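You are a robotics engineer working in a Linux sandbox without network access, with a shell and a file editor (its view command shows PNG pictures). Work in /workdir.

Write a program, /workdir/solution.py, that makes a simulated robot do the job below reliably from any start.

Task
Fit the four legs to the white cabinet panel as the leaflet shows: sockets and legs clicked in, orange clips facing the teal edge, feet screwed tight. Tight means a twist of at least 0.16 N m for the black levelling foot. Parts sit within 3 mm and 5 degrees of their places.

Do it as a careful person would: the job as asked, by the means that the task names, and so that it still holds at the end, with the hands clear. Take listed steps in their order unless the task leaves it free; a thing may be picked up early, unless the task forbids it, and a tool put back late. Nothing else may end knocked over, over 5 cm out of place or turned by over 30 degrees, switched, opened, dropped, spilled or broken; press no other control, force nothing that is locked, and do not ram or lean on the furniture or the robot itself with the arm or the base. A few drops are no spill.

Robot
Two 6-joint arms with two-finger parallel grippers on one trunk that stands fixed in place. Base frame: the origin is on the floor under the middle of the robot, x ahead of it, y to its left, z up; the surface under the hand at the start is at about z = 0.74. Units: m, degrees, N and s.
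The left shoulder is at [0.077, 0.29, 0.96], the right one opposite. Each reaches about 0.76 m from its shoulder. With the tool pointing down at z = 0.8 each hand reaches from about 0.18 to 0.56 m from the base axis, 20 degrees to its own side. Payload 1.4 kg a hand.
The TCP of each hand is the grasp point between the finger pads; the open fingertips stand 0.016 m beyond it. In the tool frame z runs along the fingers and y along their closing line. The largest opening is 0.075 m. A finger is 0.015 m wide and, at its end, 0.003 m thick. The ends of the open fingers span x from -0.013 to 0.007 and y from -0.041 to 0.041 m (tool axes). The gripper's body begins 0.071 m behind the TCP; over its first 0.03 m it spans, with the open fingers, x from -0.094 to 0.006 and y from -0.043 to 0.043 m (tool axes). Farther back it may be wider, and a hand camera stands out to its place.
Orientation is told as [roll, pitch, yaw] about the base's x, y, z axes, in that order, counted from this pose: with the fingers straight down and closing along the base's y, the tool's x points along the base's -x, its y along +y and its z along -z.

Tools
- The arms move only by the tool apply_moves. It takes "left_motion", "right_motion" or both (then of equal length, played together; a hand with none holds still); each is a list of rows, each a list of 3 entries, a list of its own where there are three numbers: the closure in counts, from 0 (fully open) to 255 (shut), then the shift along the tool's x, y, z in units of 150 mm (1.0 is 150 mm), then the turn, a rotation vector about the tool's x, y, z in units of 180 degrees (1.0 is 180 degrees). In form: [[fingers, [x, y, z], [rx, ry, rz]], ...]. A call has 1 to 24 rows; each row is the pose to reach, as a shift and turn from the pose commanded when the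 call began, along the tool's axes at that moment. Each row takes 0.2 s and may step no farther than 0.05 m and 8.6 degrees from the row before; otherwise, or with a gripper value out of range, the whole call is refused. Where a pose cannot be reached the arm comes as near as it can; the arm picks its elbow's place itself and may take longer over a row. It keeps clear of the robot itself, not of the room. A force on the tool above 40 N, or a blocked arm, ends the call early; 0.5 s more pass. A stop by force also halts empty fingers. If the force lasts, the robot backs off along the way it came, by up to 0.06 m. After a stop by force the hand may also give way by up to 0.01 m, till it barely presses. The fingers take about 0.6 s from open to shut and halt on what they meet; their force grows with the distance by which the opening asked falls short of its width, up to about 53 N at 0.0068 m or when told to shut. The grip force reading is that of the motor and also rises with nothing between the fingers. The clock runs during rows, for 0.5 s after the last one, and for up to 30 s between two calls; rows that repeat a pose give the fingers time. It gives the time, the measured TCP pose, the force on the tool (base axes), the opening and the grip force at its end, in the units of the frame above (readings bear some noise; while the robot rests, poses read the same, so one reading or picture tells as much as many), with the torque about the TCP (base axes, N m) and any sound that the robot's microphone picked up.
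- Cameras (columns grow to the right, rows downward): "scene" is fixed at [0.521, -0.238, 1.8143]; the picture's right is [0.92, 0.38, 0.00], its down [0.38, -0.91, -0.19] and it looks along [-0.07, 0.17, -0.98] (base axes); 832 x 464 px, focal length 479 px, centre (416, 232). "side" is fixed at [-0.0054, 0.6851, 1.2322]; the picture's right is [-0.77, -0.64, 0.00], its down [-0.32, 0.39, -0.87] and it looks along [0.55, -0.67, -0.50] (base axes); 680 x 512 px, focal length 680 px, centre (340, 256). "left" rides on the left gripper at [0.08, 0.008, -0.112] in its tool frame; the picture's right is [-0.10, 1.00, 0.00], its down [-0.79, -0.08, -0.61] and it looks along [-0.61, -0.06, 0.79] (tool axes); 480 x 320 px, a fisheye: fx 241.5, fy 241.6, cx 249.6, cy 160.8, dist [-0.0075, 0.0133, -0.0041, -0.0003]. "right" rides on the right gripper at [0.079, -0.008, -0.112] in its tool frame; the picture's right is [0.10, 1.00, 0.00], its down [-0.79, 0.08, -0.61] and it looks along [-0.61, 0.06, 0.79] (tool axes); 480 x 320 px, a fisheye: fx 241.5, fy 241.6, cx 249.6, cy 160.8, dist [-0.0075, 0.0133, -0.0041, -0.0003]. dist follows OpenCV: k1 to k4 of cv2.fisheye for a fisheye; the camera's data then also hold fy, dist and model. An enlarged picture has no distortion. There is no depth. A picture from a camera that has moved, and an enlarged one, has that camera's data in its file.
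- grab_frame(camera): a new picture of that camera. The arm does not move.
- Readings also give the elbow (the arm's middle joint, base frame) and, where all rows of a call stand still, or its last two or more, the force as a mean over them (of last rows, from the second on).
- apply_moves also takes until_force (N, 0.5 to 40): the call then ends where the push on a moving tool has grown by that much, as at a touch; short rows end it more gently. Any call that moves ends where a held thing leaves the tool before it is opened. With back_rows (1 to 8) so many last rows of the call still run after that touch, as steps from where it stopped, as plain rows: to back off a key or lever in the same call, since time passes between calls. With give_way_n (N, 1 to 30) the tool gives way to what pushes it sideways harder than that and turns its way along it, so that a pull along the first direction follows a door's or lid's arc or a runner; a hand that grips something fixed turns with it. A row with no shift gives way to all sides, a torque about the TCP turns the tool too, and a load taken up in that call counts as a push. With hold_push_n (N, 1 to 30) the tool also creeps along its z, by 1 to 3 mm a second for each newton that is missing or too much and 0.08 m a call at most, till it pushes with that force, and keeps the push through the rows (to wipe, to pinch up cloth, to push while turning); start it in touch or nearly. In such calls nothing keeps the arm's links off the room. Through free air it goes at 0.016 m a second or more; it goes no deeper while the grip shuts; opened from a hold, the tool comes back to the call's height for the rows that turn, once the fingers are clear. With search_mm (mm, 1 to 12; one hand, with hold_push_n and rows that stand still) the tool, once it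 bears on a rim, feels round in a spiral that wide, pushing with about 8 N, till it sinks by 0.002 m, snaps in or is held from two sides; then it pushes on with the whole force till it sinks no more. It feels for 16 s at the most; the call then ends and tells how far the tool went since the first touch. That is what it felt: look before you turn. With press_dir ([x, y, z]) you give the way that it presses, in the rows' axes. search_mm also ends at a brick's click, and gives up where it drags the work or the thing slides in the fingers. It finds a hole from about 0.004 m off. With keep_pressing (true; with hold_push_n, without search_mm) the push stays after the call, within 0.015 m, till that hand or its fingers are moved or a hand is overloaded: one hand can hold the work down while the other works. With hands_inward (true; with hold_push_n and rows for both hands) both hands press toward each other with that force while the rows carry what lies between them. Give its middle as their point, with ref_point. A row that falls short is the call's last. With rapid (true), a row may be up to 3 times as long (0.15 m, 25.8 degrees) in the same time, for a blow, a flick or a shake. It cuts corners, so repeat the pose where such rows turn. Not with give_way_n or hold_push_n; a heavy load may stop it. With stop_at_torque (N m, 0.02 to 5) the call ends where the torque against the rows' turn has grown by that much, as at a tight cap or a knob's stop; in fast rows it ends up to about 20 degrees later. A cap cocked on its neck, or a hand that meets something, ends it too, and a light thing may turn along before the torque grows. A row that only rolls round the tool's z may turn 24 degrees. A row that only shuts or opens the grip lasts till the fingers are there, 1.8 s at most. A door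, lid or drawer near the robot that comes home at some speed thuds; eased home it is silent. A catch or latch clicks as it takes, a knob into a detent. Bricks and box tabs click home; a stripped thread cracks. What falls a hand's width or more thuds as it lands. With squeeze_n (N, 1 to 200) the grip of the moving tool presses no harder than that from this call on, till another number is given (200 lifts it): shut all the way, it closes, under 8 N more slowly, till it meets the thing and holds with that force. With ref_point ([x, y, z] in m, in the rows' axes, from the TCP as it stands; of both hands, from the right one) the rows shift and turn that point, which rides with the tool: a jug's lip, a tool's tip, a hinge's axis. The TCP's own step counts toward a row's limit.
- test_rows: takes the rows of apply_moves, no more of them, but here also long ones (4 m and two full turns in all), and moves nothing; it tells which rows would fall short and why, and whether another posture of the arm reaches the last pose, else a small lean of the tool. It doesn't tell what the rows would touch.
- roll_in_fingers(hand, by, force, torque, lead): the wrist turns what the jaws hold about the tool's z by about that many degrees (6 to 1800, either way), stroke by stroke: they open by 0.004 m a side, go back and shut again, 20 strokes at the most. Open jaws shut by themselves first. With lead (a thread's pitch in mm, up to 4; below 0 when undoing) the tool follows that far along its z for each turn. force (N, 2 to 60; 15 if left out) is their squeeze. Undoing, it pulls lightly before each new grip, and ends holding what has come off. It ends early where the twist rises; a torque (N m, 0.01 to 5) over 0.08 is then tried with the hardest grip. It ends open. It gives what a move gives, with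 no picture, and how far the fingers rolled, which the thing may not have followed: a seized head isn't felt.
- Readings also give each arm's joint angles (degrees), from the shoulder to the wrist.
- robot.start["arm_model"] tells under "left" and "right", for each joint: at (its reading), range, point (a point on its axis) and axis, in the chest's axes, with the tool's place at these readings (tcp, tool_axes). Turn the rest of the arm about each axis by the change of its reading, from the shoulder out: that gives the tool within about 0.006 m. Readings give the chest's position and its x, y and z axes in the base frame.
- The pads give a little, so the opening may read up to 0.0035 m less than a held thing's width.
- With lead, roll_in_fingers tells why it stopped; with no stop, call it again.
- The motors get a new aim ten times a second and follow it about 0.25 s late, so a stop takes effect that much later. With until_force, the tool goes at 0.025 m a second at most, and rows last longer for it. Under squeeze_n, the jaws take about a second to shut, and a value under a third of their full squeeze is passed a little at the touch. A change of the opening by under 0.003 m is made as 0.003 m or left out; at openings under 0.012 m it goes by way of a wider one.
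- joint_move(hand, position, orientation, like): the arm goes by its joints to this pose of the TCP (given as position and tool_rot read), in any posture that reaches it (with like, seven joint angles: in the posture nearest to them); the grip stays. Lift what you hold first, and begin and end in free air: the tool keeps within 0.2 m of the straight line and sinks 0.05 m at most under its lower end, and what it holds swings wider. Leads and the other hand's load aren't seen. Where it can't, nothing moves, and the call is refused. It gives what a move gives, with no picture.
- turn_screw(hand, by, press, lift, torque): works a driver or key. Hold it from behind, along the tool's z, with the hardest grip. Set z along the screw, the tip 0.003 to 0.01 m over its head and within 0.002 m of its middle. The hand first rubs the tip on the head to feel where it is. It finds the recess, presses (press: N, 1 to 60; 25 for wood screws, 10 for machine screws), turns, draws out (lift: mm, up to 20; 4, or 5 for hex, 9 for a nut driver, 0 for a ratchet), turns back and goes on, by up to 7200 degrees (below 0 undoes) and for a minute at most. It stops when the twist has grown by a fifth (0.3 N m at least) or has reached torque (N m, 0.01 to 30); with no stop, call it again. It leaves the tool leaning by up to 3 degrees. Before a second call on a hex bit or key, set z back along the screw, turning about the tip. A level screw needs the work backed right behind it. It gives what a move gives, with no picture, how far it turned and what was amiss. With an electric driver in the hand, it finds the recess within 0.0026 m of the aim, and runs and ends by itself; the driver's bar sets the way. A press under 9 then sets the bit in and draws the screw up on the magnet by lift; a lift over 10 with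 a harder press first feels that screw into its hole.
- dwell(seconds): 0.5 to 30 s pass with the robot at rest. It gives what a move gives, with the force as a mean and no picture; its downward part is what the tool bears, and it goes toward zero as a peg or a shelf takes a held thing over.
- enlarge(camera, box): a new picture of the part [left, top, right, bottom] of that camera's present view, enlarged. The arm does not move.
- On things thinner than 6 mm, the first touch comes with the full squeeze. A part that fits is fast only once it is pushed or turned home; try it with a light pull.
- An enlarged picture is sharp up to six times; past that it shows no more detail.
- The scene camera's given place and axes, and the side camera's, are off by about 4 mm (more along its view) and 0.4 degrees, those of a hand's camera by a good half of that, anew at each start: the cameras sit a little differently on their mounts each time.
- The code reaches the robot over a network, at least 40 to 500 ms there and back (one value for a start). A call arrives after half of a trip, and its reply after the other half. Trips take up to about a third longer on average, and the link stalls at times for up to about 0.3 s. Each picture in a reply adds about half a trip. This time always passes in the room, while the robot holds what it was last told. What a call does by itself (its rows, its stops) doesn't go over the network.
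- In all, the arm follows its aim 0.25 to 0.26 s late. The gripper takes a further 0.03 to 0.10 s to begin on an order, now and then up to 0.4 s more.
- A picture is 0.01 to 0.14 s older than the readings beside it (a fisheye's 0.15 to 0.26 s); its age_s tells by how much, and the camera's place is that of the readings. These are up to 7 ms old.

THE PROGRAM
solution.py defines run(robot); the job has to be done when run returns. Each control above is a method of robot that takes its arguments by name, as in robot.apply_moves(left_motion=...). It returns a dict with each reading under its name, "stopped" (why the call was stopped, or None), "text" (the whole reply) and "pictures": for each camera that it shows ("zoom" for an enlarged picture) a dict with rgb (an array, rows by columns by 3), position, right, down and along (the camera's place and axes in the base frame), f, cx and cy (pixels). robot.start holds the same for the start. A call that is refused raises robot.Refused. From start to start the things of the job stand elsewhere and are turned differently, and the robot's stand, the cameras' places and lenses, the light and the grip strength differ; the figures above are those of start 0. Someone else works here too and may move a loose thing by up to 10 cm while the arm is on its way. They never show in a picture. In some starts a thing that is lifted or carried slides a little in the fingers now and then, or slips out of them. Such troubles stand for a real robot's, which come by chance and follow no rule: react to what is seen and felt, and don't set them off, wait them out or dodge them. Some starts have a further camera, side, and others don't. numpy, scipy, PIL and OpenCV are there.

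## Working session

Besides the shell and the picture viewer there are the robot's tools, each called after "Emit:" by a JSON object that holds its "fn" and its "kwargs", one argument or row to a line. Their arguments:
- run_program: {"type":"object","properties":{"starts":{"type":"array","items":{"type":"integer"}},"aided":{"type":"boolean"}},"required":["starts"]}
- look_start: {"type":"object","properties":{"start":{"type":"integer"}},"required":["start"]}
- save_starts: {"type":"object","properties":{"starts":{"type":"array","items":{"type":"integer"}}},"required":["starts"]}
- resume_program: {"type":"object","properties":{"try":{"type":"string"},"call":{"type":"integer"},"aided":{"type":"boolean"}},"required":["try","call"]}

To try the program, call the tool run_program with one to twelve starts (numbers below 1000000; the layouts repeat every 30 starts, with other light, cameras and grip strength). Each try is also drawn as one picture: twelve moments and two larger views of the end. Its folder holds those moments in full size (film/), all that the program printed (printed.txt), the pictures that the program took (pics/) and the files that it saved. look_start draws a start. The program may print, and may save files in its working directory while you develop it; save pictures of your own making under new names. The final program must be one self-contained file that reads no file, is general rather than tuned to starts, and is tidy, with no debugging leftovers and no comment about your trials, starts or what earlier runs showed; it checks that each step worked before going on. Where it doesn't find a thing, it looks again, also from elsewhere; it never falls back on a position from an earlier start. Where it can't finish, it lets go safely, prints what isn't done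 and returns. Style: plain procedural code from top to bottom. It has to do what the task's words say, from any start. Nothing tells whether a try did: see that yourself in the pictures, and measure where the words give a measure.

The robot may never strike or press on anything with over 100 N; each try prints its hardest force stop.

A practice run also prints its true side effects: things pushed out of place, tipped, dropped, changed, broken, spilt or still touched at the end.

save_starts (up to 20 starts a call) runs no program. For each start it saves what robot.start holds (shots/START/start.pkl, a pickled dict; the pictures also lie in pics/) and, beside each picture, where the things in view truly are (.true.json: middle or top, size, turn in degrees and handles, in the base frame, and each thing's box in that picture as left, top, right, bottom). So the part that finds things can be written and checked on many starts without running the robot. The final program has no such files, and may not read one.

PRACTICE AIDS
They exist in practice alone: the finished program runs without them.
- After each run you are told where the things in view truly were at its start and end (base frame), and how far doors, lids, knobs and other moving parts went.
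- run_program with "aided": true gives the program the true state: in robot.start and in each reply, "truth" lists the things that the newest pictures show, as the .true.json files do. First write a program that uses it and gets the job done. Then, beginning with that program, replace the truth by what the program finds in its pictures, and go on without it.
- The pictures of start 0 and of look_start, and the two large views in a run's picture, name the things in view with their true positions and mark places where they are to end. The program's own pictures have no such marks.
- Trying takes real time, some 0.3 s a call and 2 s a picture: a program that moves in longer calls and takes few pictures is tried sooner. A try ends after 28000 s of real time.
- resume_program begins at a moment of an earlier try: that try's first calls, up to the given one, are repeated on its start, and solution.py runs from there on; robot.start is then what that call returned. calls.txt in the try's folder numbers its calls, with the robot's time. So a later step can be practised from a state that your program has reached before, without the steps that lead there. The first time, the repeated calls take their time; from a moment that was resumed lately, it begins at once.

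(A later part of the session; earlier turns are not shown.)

View /workdir/v/leaf.png

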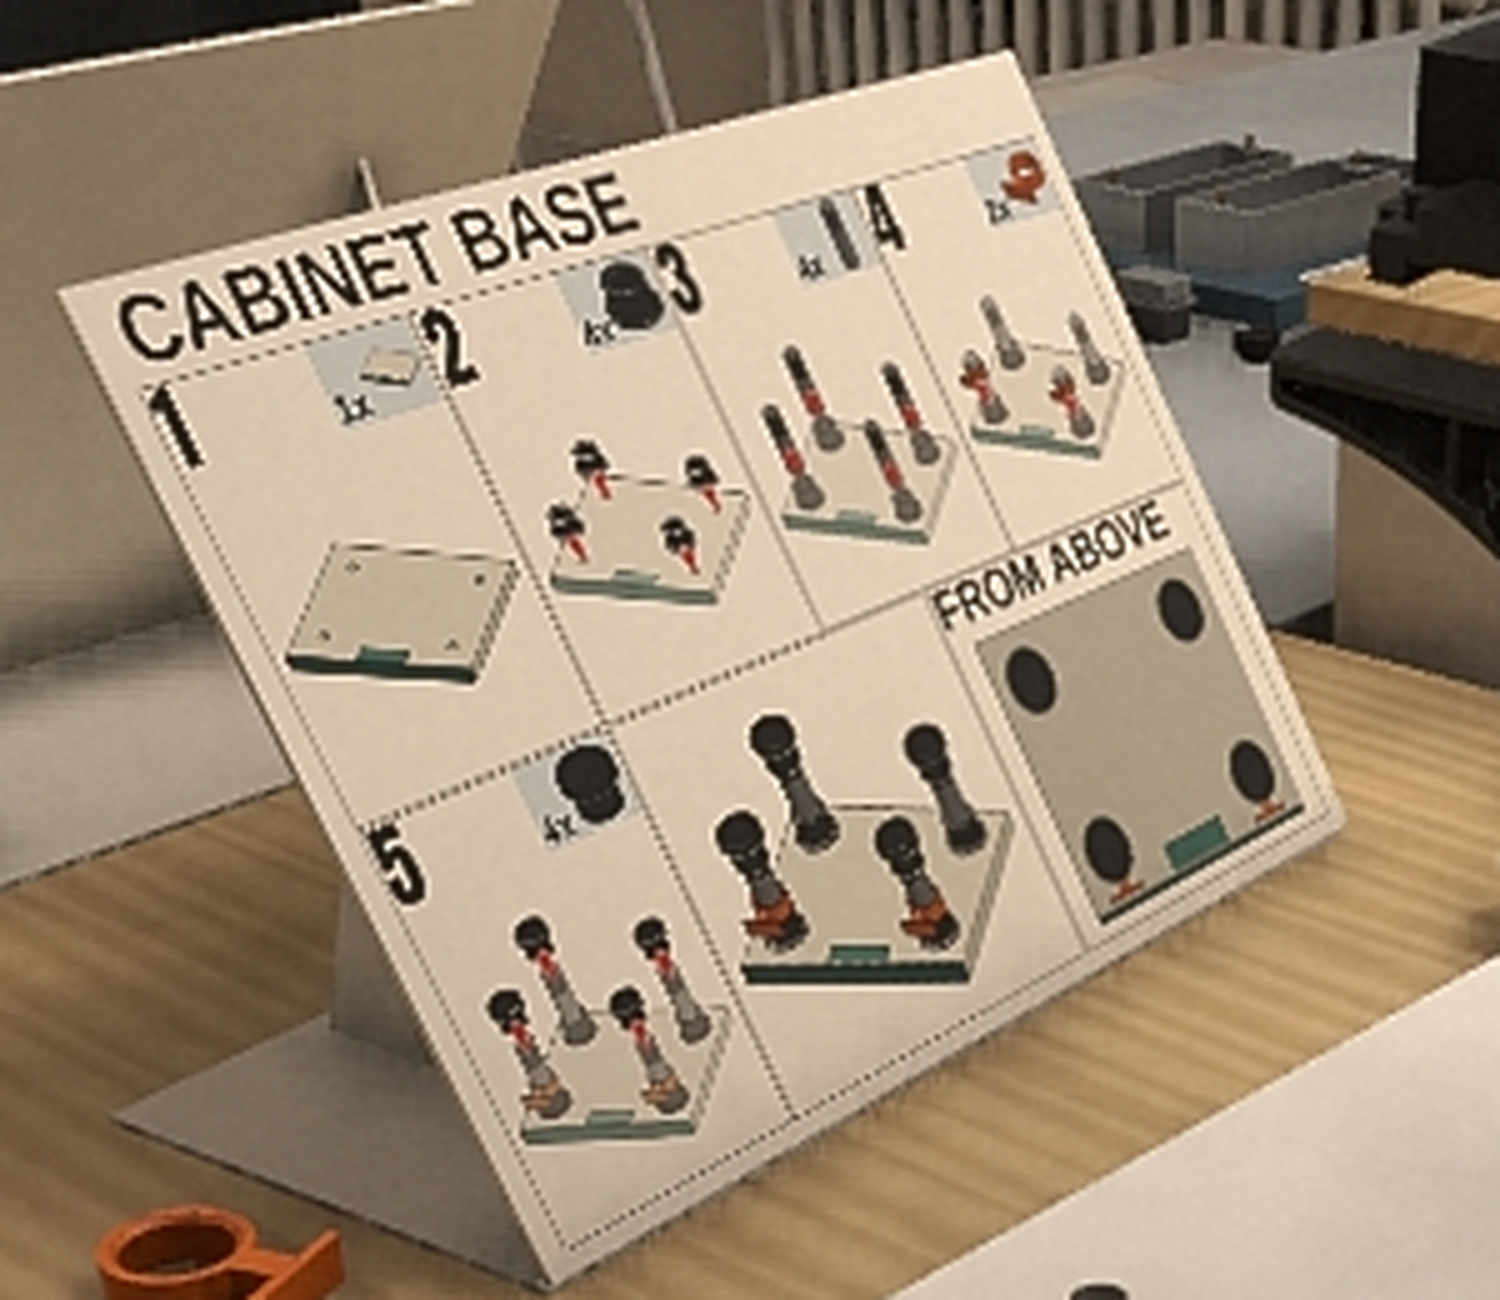

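View /workdir/v/side.png

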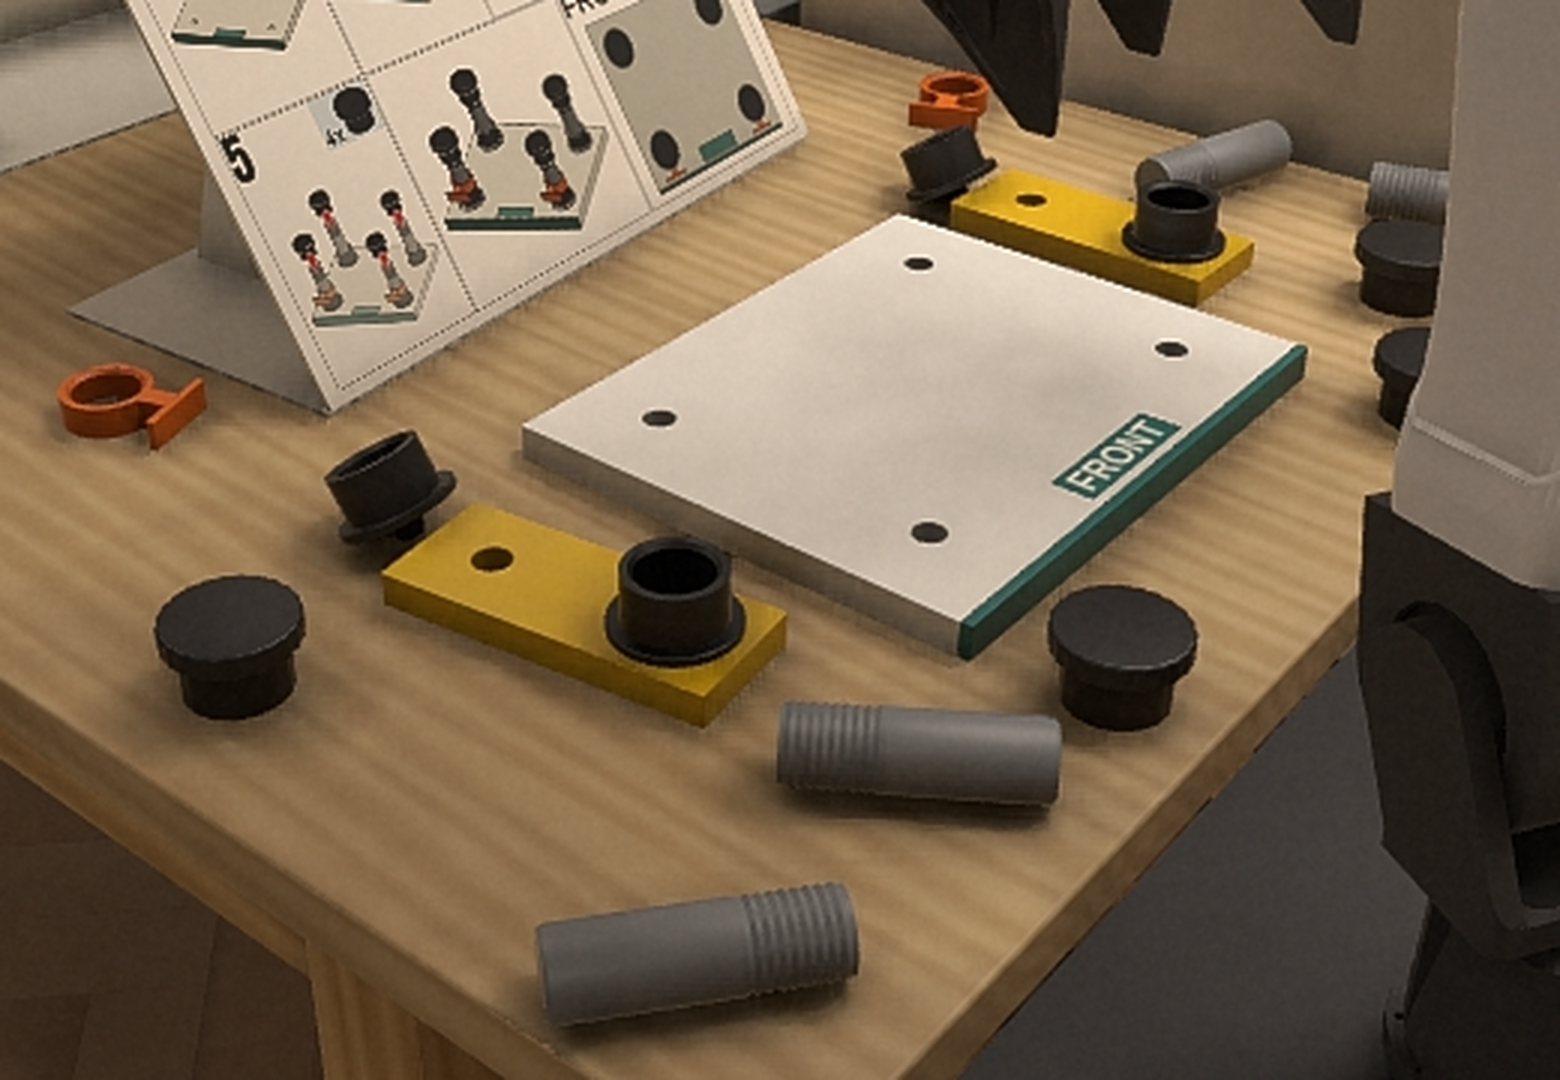

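View /workdir/v/scene.png

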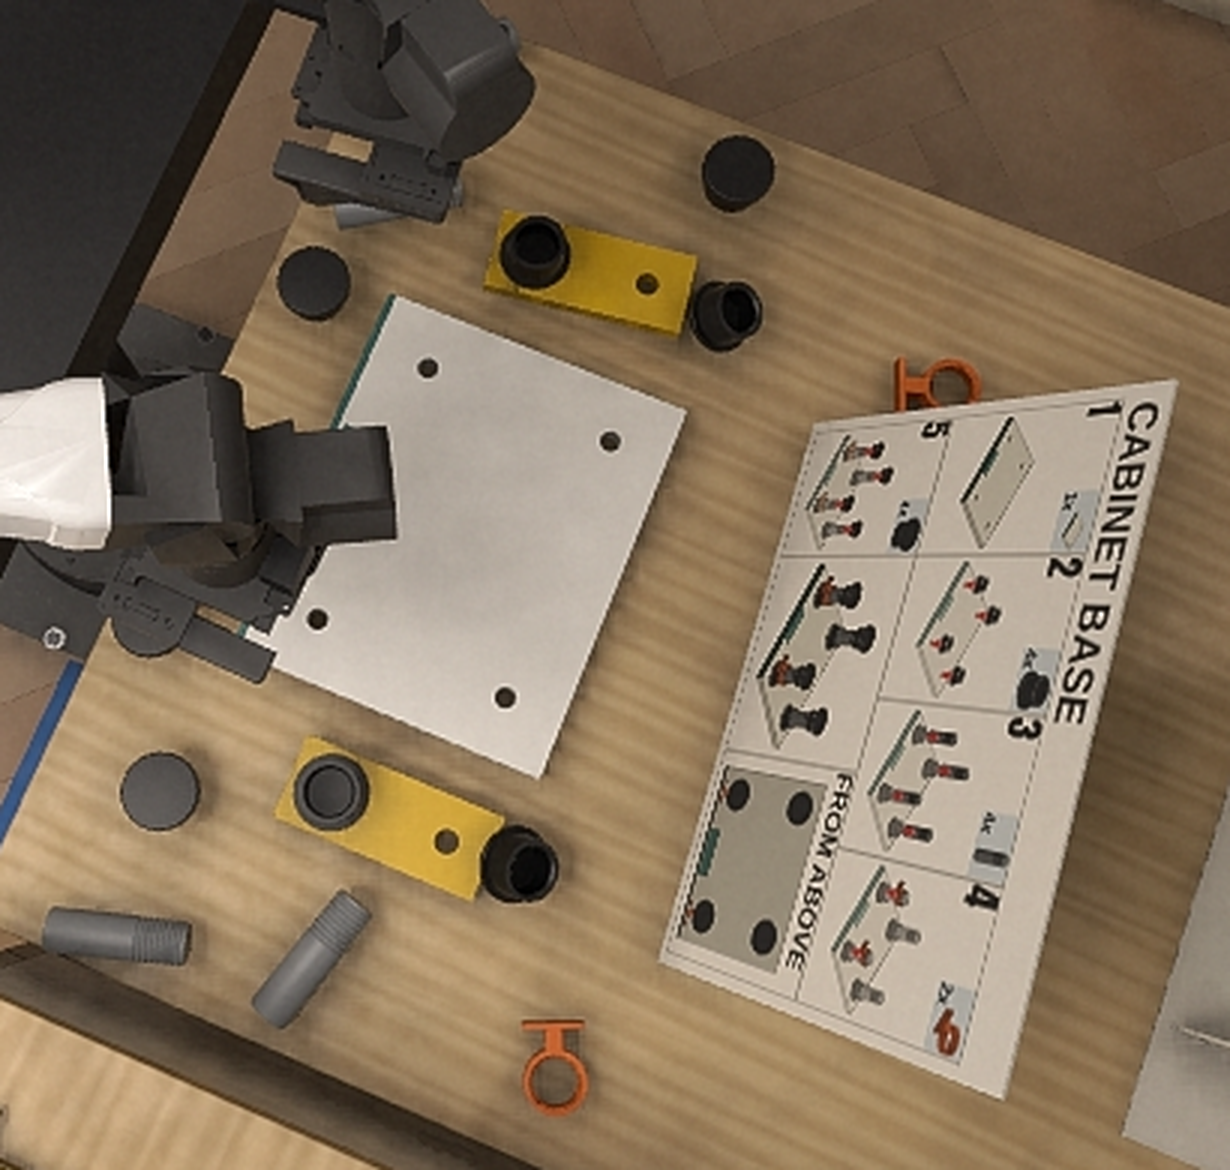

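```bash
cd /workdir; cat > sheet.py <<'E'
import sys
from PIL import Image, ImageDraw
def sheet(files, out, cols, scale=1.0, labels=None):
    ims=[Image.open(f).convert('RGB') if isinstance(f,str) else Image.fromarray(f) for f in files]
    w=int(max(i.width for i in ims)*scale); h=int(max(i.height for i in ims)*scale)
    rows=(len(ims)+cols-1)//cols
    S=Image.new('RGB',(w*cols,h*rows))
    for k,i in enumerate(ims):
        i=i.resize((int(i.width*scale),int(i.height*scale)),Image.LANCZOS)
        d=ImageDraw.Draw(i); t=labels[k] if labels else (files[k][-40:] if isinstance(files[k],str) else str(k))
        d.rectangle((0,0,6*len(t)+4,12),fill=(0,0,0)); d.text((2,0),t,fill=(255,255,0))
        S.paste(i,((k%cols)*w,(k//cols)*h))
    S.save(out)
if __name__=='__main__':
    sheet(sys.argv[4:],sys.argv[1],int(sys.argv[2]),float(sys.argv[3]))
E
python3 sheet.py v/a.png 2 1 $(for i in 1 2 3 4 5 6 7 8; do echo shots/$i/pics/000_scene.png; done)
python3 sheet.py v/b.png 3 0.75 $(for i in 9 10 11 12 13 14 15 16 17 18 19 20; do echo shots/$i/pics/000_scene.png; done)
python3 - <<'E'
import json,glob,pickle
import numpy as np
for s in range(30):
    T={}
    for f in glob.glob(f'shots/{s}/pics/*.true.json'):
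        for t in json.load(open(f))['things']:
            T[(t['name'],tuple(t.get('centre',t.get('top',[0]))))]=t
    st=pickle.load(open(f'shots/{s}/start.pkl','rb'))
    print(s,list(st['pictures']),st['pictures']['scene']['position'],st['pictures']['scene']['f'],st['chest position'],st['arm_model']['left']['point'][0], len(T))
    if s<4:
      for k in sorted(T): t=T[k]; print('    ',k,t['size'],t['yaw'],t['tilt'])
    else:
      for k in sorted(T):
        t=T[k]
        if 'panel' in k[0]: print('    ',k,t['size'],t['yaw'],t['tilt'])
E
```

```text
0 ['scene', 'right', 'left', 'side'] [ 0.521  -0.238   1.8143] 478.9 [-0.0, 0.0, 0.9601] [0.06, 0.3, -0.0409] 16
     ('black leg socket', (0.421, 0.191, 0.764)) [0.056, 0.056, 0.04] -82.0 0
     ('black leg socket', (0.44, -0.247, 0.764)) [0.056, 0.056, 0.04] -90.0 0
     ('black leg socket', (0.573, 0.201, 0.76)) [0.056, 0.056, 0.04] -158.0 29
     ('black leg socket', (0.584, -0.243, 0.76)) [0.056, 0.056, 0.04] -147.0 29
     ('black levelling foot', (0.268, -0.184, 0.757)) [0.056, 0.056, 0.034] 81.0 0
     ('black levelling foot', (0.274, 0.101, 0.757)) [0.056, 0.056, 0.034] 166.0 0
     ('black levelling foot', (0.327, -0.294, 0.757)) [0.056, 0.056, 0.034] -22.0 0
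     ('black levelling foot', (0.542, 0.313, 0.757)) [0.056, 0.056, 0.034] -110.0 0
     ('grey cabinet leg', (0.302, 0.321, 0.756)) [0.032, 0.032, 0.1] 141.0 90
     ('grey cabinet leg', (0.304, 0.194, 0.756)) [0.032, 0.032, 0.1] -56.0 90
     ('grey cabinet leg', (0.34, -0.398, 0.756)) [0.032, 0.032, 0.1] -73.0 90
     ('grey cabinet leg', (0.473, -0.359, 0.756)) [0.032, 0.032, 0.1] -105.0 90
     ('orange plinth clip', (0.66, -0.362, 0.748)) [0.044, 0.062, 0.016] -156.0 0
     ('orange plinth clip', (0.747, 0.214, 0.748)) [0.044, 0.062, 0.016] -70.0 0
     ('socket rack', (0.485, -0.247, 0.748)) [0.064, 0.156, 0.016] -90.0 0
     ('white cabinet panel', (0.452, -0.03, 0.749)) [0.3, 0.246, 0.018] -90.0 0
1 ['scene', 'right', 'left', 'side'] [ 0.1629 -0.2093  1.8297] 506.2 [0.0001, -0.0002, 0.96] [0.06, 0.3, -0.0409] 16
     ('black leg socket', (0.32, 0.127, 0.76)) [0.056, 0.056, 0.04] -26.0 0
     ('black leg socket', (0.405, 0.278, 0.76)) [0.056, 0.056, 0.04] -156.0 0
     ('black leg socket', (0.512, -0.168, 0.764)) [0.056, 0.056, 0.04] -83.0 0
     ('black leg socket', (0.601, -0.156, 0.764)) [0.056, 0.056, 0.04] -83.0 0
     ('black levelling foot', (0.281, -0.271, 0.757)) [0.056, 0.056, 0.034] -55.0 0
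     ('black levelling foot', (0.351, 0.397, 0.757)) [0.056, 0.056, 0.034] 26.0 0
     ('black levelling foot', (0.419, -0.137, 0.757)) [0.056, 0.056, 0.034] -100.0 0
     ('black levelling foot', (0.504, 0.369, 0.757)) [0.056, 0.056, 0.034] 86.0 0
     ('grey cabinet leg', (0.33, 0.299, 0.756)) [0.032, 0.032, 0.1] -47.0 90
     ('grey cabinet leg', (0.333, -0.106, 0.756)) [0.032, 0.032, 0.1] 158.0 90
     ('grey cabinet leg', (0.489, -0.256, 0.756)) [0.032, 0.032, 0.1] -71.0 90
     ('grey cabinet leg', (0.604, 0.438, 0.756)) [0.032, 0.032, 0.1] -7.0 90
     ('orange plinth clip', (0.64, 0.365, 0.748)) [0.044, 0.062, 0.016] 85.0 0
     ('orange plinth clip', (0.747, -0.194, 0.748)) [0.044, 0.062, 0.016] 4.0 0
     ('shelf pin box', (0.374, -0.568, 0.903)) [0.06, 0.045, 0.03] -86.0 0
     ('white cabinet panel', (0.502, 0.07, 0.749)) [0.3, 0.246, 0.018] -90.0 0
2 ['scene', 'right', 'left', 'side'] [0.4265 0.2278 2.1685] 620.1 [-0.0001, -0.0, 0.9599] [0.06, 0.3, -0.0409] 16
     ('black leg socket', (0.377, 0.227, 0.764)) [0.056, 0.056, 0.04] -82.0 0
     ('black leg socket', (0.411, -0.27, 0.764)) [0.056, 0.056, 0.04] -87.0 0
     ('black leg socket', (0.466, 0.239, 0.764)) [0.056, 0.056, 0.04] -82.0 0
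     ('black leg socket', (0.569, -0.257, 0.76)) [0.056, 0.056, 0.04] 153.0 29
     ('black levelling foot', (0.204, -0.132, 0.757)) [0.056, 0.056, 0.034] 45.0 0
     ('black levelling foot', (0.229, 0.2, 0.757)) [0.056, 0.056, 0.034] 158.0 0
     ('black levelling foot', (0.259, -0.233, 0.757)) [0.056, 0.056, 0.034] -172.0 0
     ('black levelling foot', (0.344, 0.333, 0.757)) [0.056, 0.056, 0.034] -34.0 0
     ('grey cabinet leg', (0.238, 0.315, 0.756)) [0.032, 0.032, 0.1] -106.0 90
     ('grey cabinet leg', (0.378, -0.365, 0.756)) [0.032, 0.032, 0.1] -74.0 90
     ('grey cabinet leg', (0.491, -0.4, 0.756)) [0.032, 0.032, 0.1] 140.0 90
     ('grey cabinet leg', (0.498, 0.35, 0.756)) [0.032, 0.032, 0.1] 43.0 90
     ('orange plinth clip', (0.563, 0.221, 0.748)) [0.044, 0.062, 0.016] 175.0 0
     ('orange plinth clip', (0.649, -0.358, 0.748)) [0.044, 0.062, 0.016] -112.0 0
     ('socket rack', (0.456, -0.268, 0.748)) [0.064, 0.156, 0.016] -87.0 0
     ('white cabinet panel', (0.432, -0.029, 0.749)) [0.3, 0.246, 0.018] -92.0 0
3 ['scene', 'right', 'left', 'side'] [0.6205 0.2398 2.1428] 637.4 [-0.0, -0.0002, 0.9599] [0.06, 0.3, -0.0409] 16
     ('black leg socket', (0.385, -0.201, 0.76)) [0.056, 0.056, 0.04] -108.0 29
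     ('black leg socket', (0.392, 0.293, 0.76)) [0.056, 0.056, 0.04] 152.0 0
     ('black leg socket', (0.671, 0.33, 0.76)) [0.056, 0.056, 0.04] 6.0 0
     ('black leg socket', (0.684, -0.311, 0.76)) [0.056, 0.056, 0.04] -2.0 0
     ('black levelling foot', (0.29, 0.121, 0.757)) [0.056, 0.056, 0.034] -22.0 0
     ('black levelling foot', (0.301, 0.244, 0.757)) [0.056, 0.056, 0.034] 13.0 0
     ('black levelling foot', (0.332, -0.284, 0.757)) [0.056, 0.056, 0.034] -171.0 0
     ('black levelling foot', (0.473, -0.344, 0.757)) [0.056, 0.056, 0.034] 12.0 0
     ('grey cabinet leg', (0.261, -0.029, 0.756)) [0.032, 0.032, 0.1] 40.0 90
     ('grey cabinet leg', (0.296, 0.339, 0.756)) [0.032, 0.032, 0.1] -22.0 90
     ('grey cabinet leg', (0.384, 0.377, 0.756)) [0.032, 0.032, 0.1] -78.0 90
     ('grey cabinet leg', (0.452, -0.265, 0.756)) [0.032, 0.032, 0.1] -116.0 90
     ('orange plinth clip', (0.498, 0.36, 0.748)) [0.044, 0.062, 0.016] -117.0 0
     ('orange plinth clip', (0.568, -0.302, 0.748)) [0.044, 0.062, 0.016] 129.0 0
     ('socket rack', (0.485, 0.237, 0.748)) [0.064, 0.156, 0.016] -90.0 0
     ('white cabinet panel', (0.478, 0.021, 0.749)) [0.3, 0.246, 0.018] -92.0 0
4 ['scene', 'right', 'left', 'side'] [0.1902 0.2873 1.7793] 613.5 [0.0002, -0.0, 0.96] [0.06, 0.3, -0.0409] 16
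     ('white cabinet panel', (0.491, 0.014, 0.749)) [0.3, 0.246, 0.018] -86.0 0
5 ['scene', 'right', 'left', 'side'] [ 0.2995 -0.247   1.846 ] 558.0 [0.0, -0.0002, 0.9601] [0.06, 0.3, -0.0409] 16
     ('white cabinet panel', (0.571, -0.086, 0.749)) [0.3, 0.246, 0.018] -90.0 0
6 ['scene', 'right', 'left', 'side'] [0.5599 0.2991 1.7943] 450.4 [0.0001, 0.0001, 0.9599] [0.06, 0.3, -0.0409] 16
     ('white cabinet panel', (0.402, 0.02, 0.749)) [0.3, 0.246, 0.018] -90.0 0
7 ['scene', 'right', 'left', 'side'] [ 0.2918 -0.4204  2.1341] 568.3 [-0.0, -0.0001, 0.9599] [0.06, 0.3, -0.0409] 16
     ('white cabinet panel', (0.352, -0.03, 0.749)) [0.3, 0.246, 0.018] -90.0 0
8 ['scene', 'right', 'left', 'side'] [0.3345 0.1363 1.8831] 469.9 [0.0001, -0.0, 0.9601] [0.06, 0.3, -0.0409] 16
     ('white cabinet panel', (0.552, -0.08, 0.749)) [0.3, 0.246, 0.018] -90.0 0
9 ['scene', 'right', 'left', 'side'] [0.2769 0.0092 1.9092] 440.7 [0.0001, 0.0, 0.96] [0.06, 0.3, -0.0409] 16
     ('white cabinet panel', (0.524, 0.069, 0.749)) [0.3, 0.246, 0.018] -91.0 0
10 ['scene', 'right', 'left', 'side'] [0.5568 0.2995 2.127 ] 637.4 [0.0001, 0.0001, 0.9601] [0.06, 0.3, -0.0409] 16
     ('white cabinet panel', (0.395, -0.039, 0.749)) [0.3, 0.246, 0.018] -89.0 0
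11 ['scene', 'right', 'left', 'side'] [ 0.1922 -0.0679  1.8325] 444.9 [-0.0, 0.0, 0.9598] [0.06, 0.3, -0.0409] 16
     ('white cabinet panel', (0.452, -0.03, 0.749)) [0.3, 0.246, 0.018] -90.0 0
12 ['scene', 'right', 'left', 'side'] [ 0.1523 -0.1573  1.8259] 430.9 [0.0, -0.0002, 0.96] [0.06, 0.3, -0.0409] 16
     ('white cabinet panel', (0.418, -0.039, 0.749)) [0.3, 0.246, 0.018] -92.0 0
13 ['scene', 'right', 'left', 'side'] [ 0.0753 -0.1381  2.2241] 637.4 [0.0001, -0.0001, 0.96] [0.06, 0.3, -0.0409] 16
     ('white cabinet panel', (0.535, -0.139, 0.749)) [0.3, 0.246, 0.018] -95.0 0
14 ['scene', 'right', 'left', 'side'] [ 0.0973 -0.2603  2.1471] 598.8 [-0.0001, -0.0001, 0.9599] [0.06, 0.3, -0.0409] 16
     ('white cabinet panel', (0.474, 0.056, 0.749)) [0.3, 0.246, 0.018] 1.0 0
15 ['scene', 'right', 'left', 'side'] [ 0.6953 -0.2278  1.767 ] 533.5 [0.0002, -0.0, 0.96] [0.06, 0.3, -0.0409] 16
     ('white cabinet panel', (0.452, -0.03, 0.749)) [0.3, 0.246, 0.018] -90.0 0
16 ['scene', 'right', 'left', 'side'] [0.2504 0.2182 1.8344] 596.6 [-0.0, -0.0001, 0.9599] [0.06, 0.3, -0.0409] 16
     ('white cabinet panel', (0.517, 0.071, 0.749)) [0.3, 0.246, 0.018] -93.0 0
17 ['scene', 'right', 'left', 'side'] [ 0.2263 -0.2695  1.7729] 458.8 [0.0001, 0.0, 0.9601] [0.06, 0.3, -0.0409] 16
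     ('white cabinet panel', (0.459, 0.054, 0.749)) [0.3, 0.246, 0.018] -180.0 0
18 ['scene', 'right', 'left', 'side'] [0.3081 0.1827 1.8282] 527.2 [-0.0, -0.0, 0.9601] [0.06, 0.3, -0.0409] 16
     ('white cabinet panel', (0.502, 0.07, 0.749)) [0.3, 0.246, 0.018] -90.0 0
19 ['scene', 'right', 'left', 'side'] [0.5253 0.1415 2.1652] 637.4 [0.0001, -0.0001, 0.9602] [0.06, 0.3, -0.0409] 16
     ('white cabinet panel', (0.392, -0.043, 0.749)) [0.3, 0.246, 0.018] -93.0 0
20 ['scene', 'right', 'left', 'side'] [ 0.1285 -0.267   2.1682] 637.4 [-0.0001, -0.0002, 0.9599] [0.06, 0.3, -0.0409] 16
     ('white cabinet panel', (0.462, 0.03, 0.749)) [0.3, 0.246, 0.018] -91.0 0
21 ['scene', 'right', 'left', 'side'] [ 0.5241 -0.2043  1.8821] 513.0 [0.0, 0.0001, 0.9599] [0.06, 0.3, -0.0409] 16
     ('white cabinet panel', (0.422, -0.025, 0.749)) [0.3, 0.246, 0.018] 0.0 0
22 ['scene', 'right', 'left', 'side'] [ 0.2365 -0.0369  1.8668] 457.6 [0.0, -0.0001, 0.96] [0.06, 0.3, -0.0409] 16
     ('white cabinet panel', (0.545, -0.039, 0.749)) [0.3, 0.246, 0.018] -87.0 0
23 ['scene', 'right', 'left', 'side'] [0.6901 0.0135 1.7964] 430.9 [-0.0001, 0.0001, 0.9602] [0.06, 0.3, -0.0409] 16
     ('white cabinet panel', (0.541, 0.08, 0.749)) [0.3, 0.246, 0.018] -87.0 0
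24 ['scene', 'right', 'left', 'side'] [0.158  0.5196 2.1252] 614.2 [0.0, 0.0001, 0.9599] [0.06, 0.3, -0.0409] 16
     ('white cabinet panel', (0.537, 0.077, 0.749)) [0.3, 0.246, 0.018] -85.0 0
25 ['scene', 'right', 'left', 'side'] [0.2725 0.399  2.1568] 637.4 [0.0, 0.0001, 0.9601] [0.06, 0.3, -0.0409] 16
     ('white cabinet panel', (0.423, 0.008, 0.749)) [0.3, 0.246, 0.018] -5.0 0
26 ['scene', 'right', 'left', 'side'] [0.3532 0.1599 1.8603] 374.2 [-0.0, 0.0001, 0.9602] [0.06, 0.3, -0.0409] 16
     ('white cabinet panel', (0.502, 0.07, 0.749)) [0.3, 0.246, 0.018] -90.0 0
27 ['scene', 'right', 'left', 'side'] [ 0.4829 -0.2196  1.8288] 449.1 [-0.0002, 0.0002, 0.96] [0.06, 0.3, -0.0409] 16
     ('white cabinet panel', (0.41, -0.071, 0.749)) [0.3, 0.246, 0.018] -179.0 0
28 ['scene', 'right', 'left', 'side'] [0.2496 0.2507 1.819 ] 554.7 [0.0001, -0.0001, 0.96] [0.06, 0.3, -0.0409] 16
     ('white cabinet panel', (0.509, 0.059, 0.749)) [0.3, 0.246, 0.018] 90.0 0
29 ['scene', 'right', 'left', 'side'] [0.1041 0.2205 1.8091] 442.6 [0.0, 0.0, 0.9601] [0.06, 0.3, -0.0409] 16
     ('white cabinet panel', (0.42, 0.031, 0.749)) [0.3, 0.246, 0.018] -93.0 0
```

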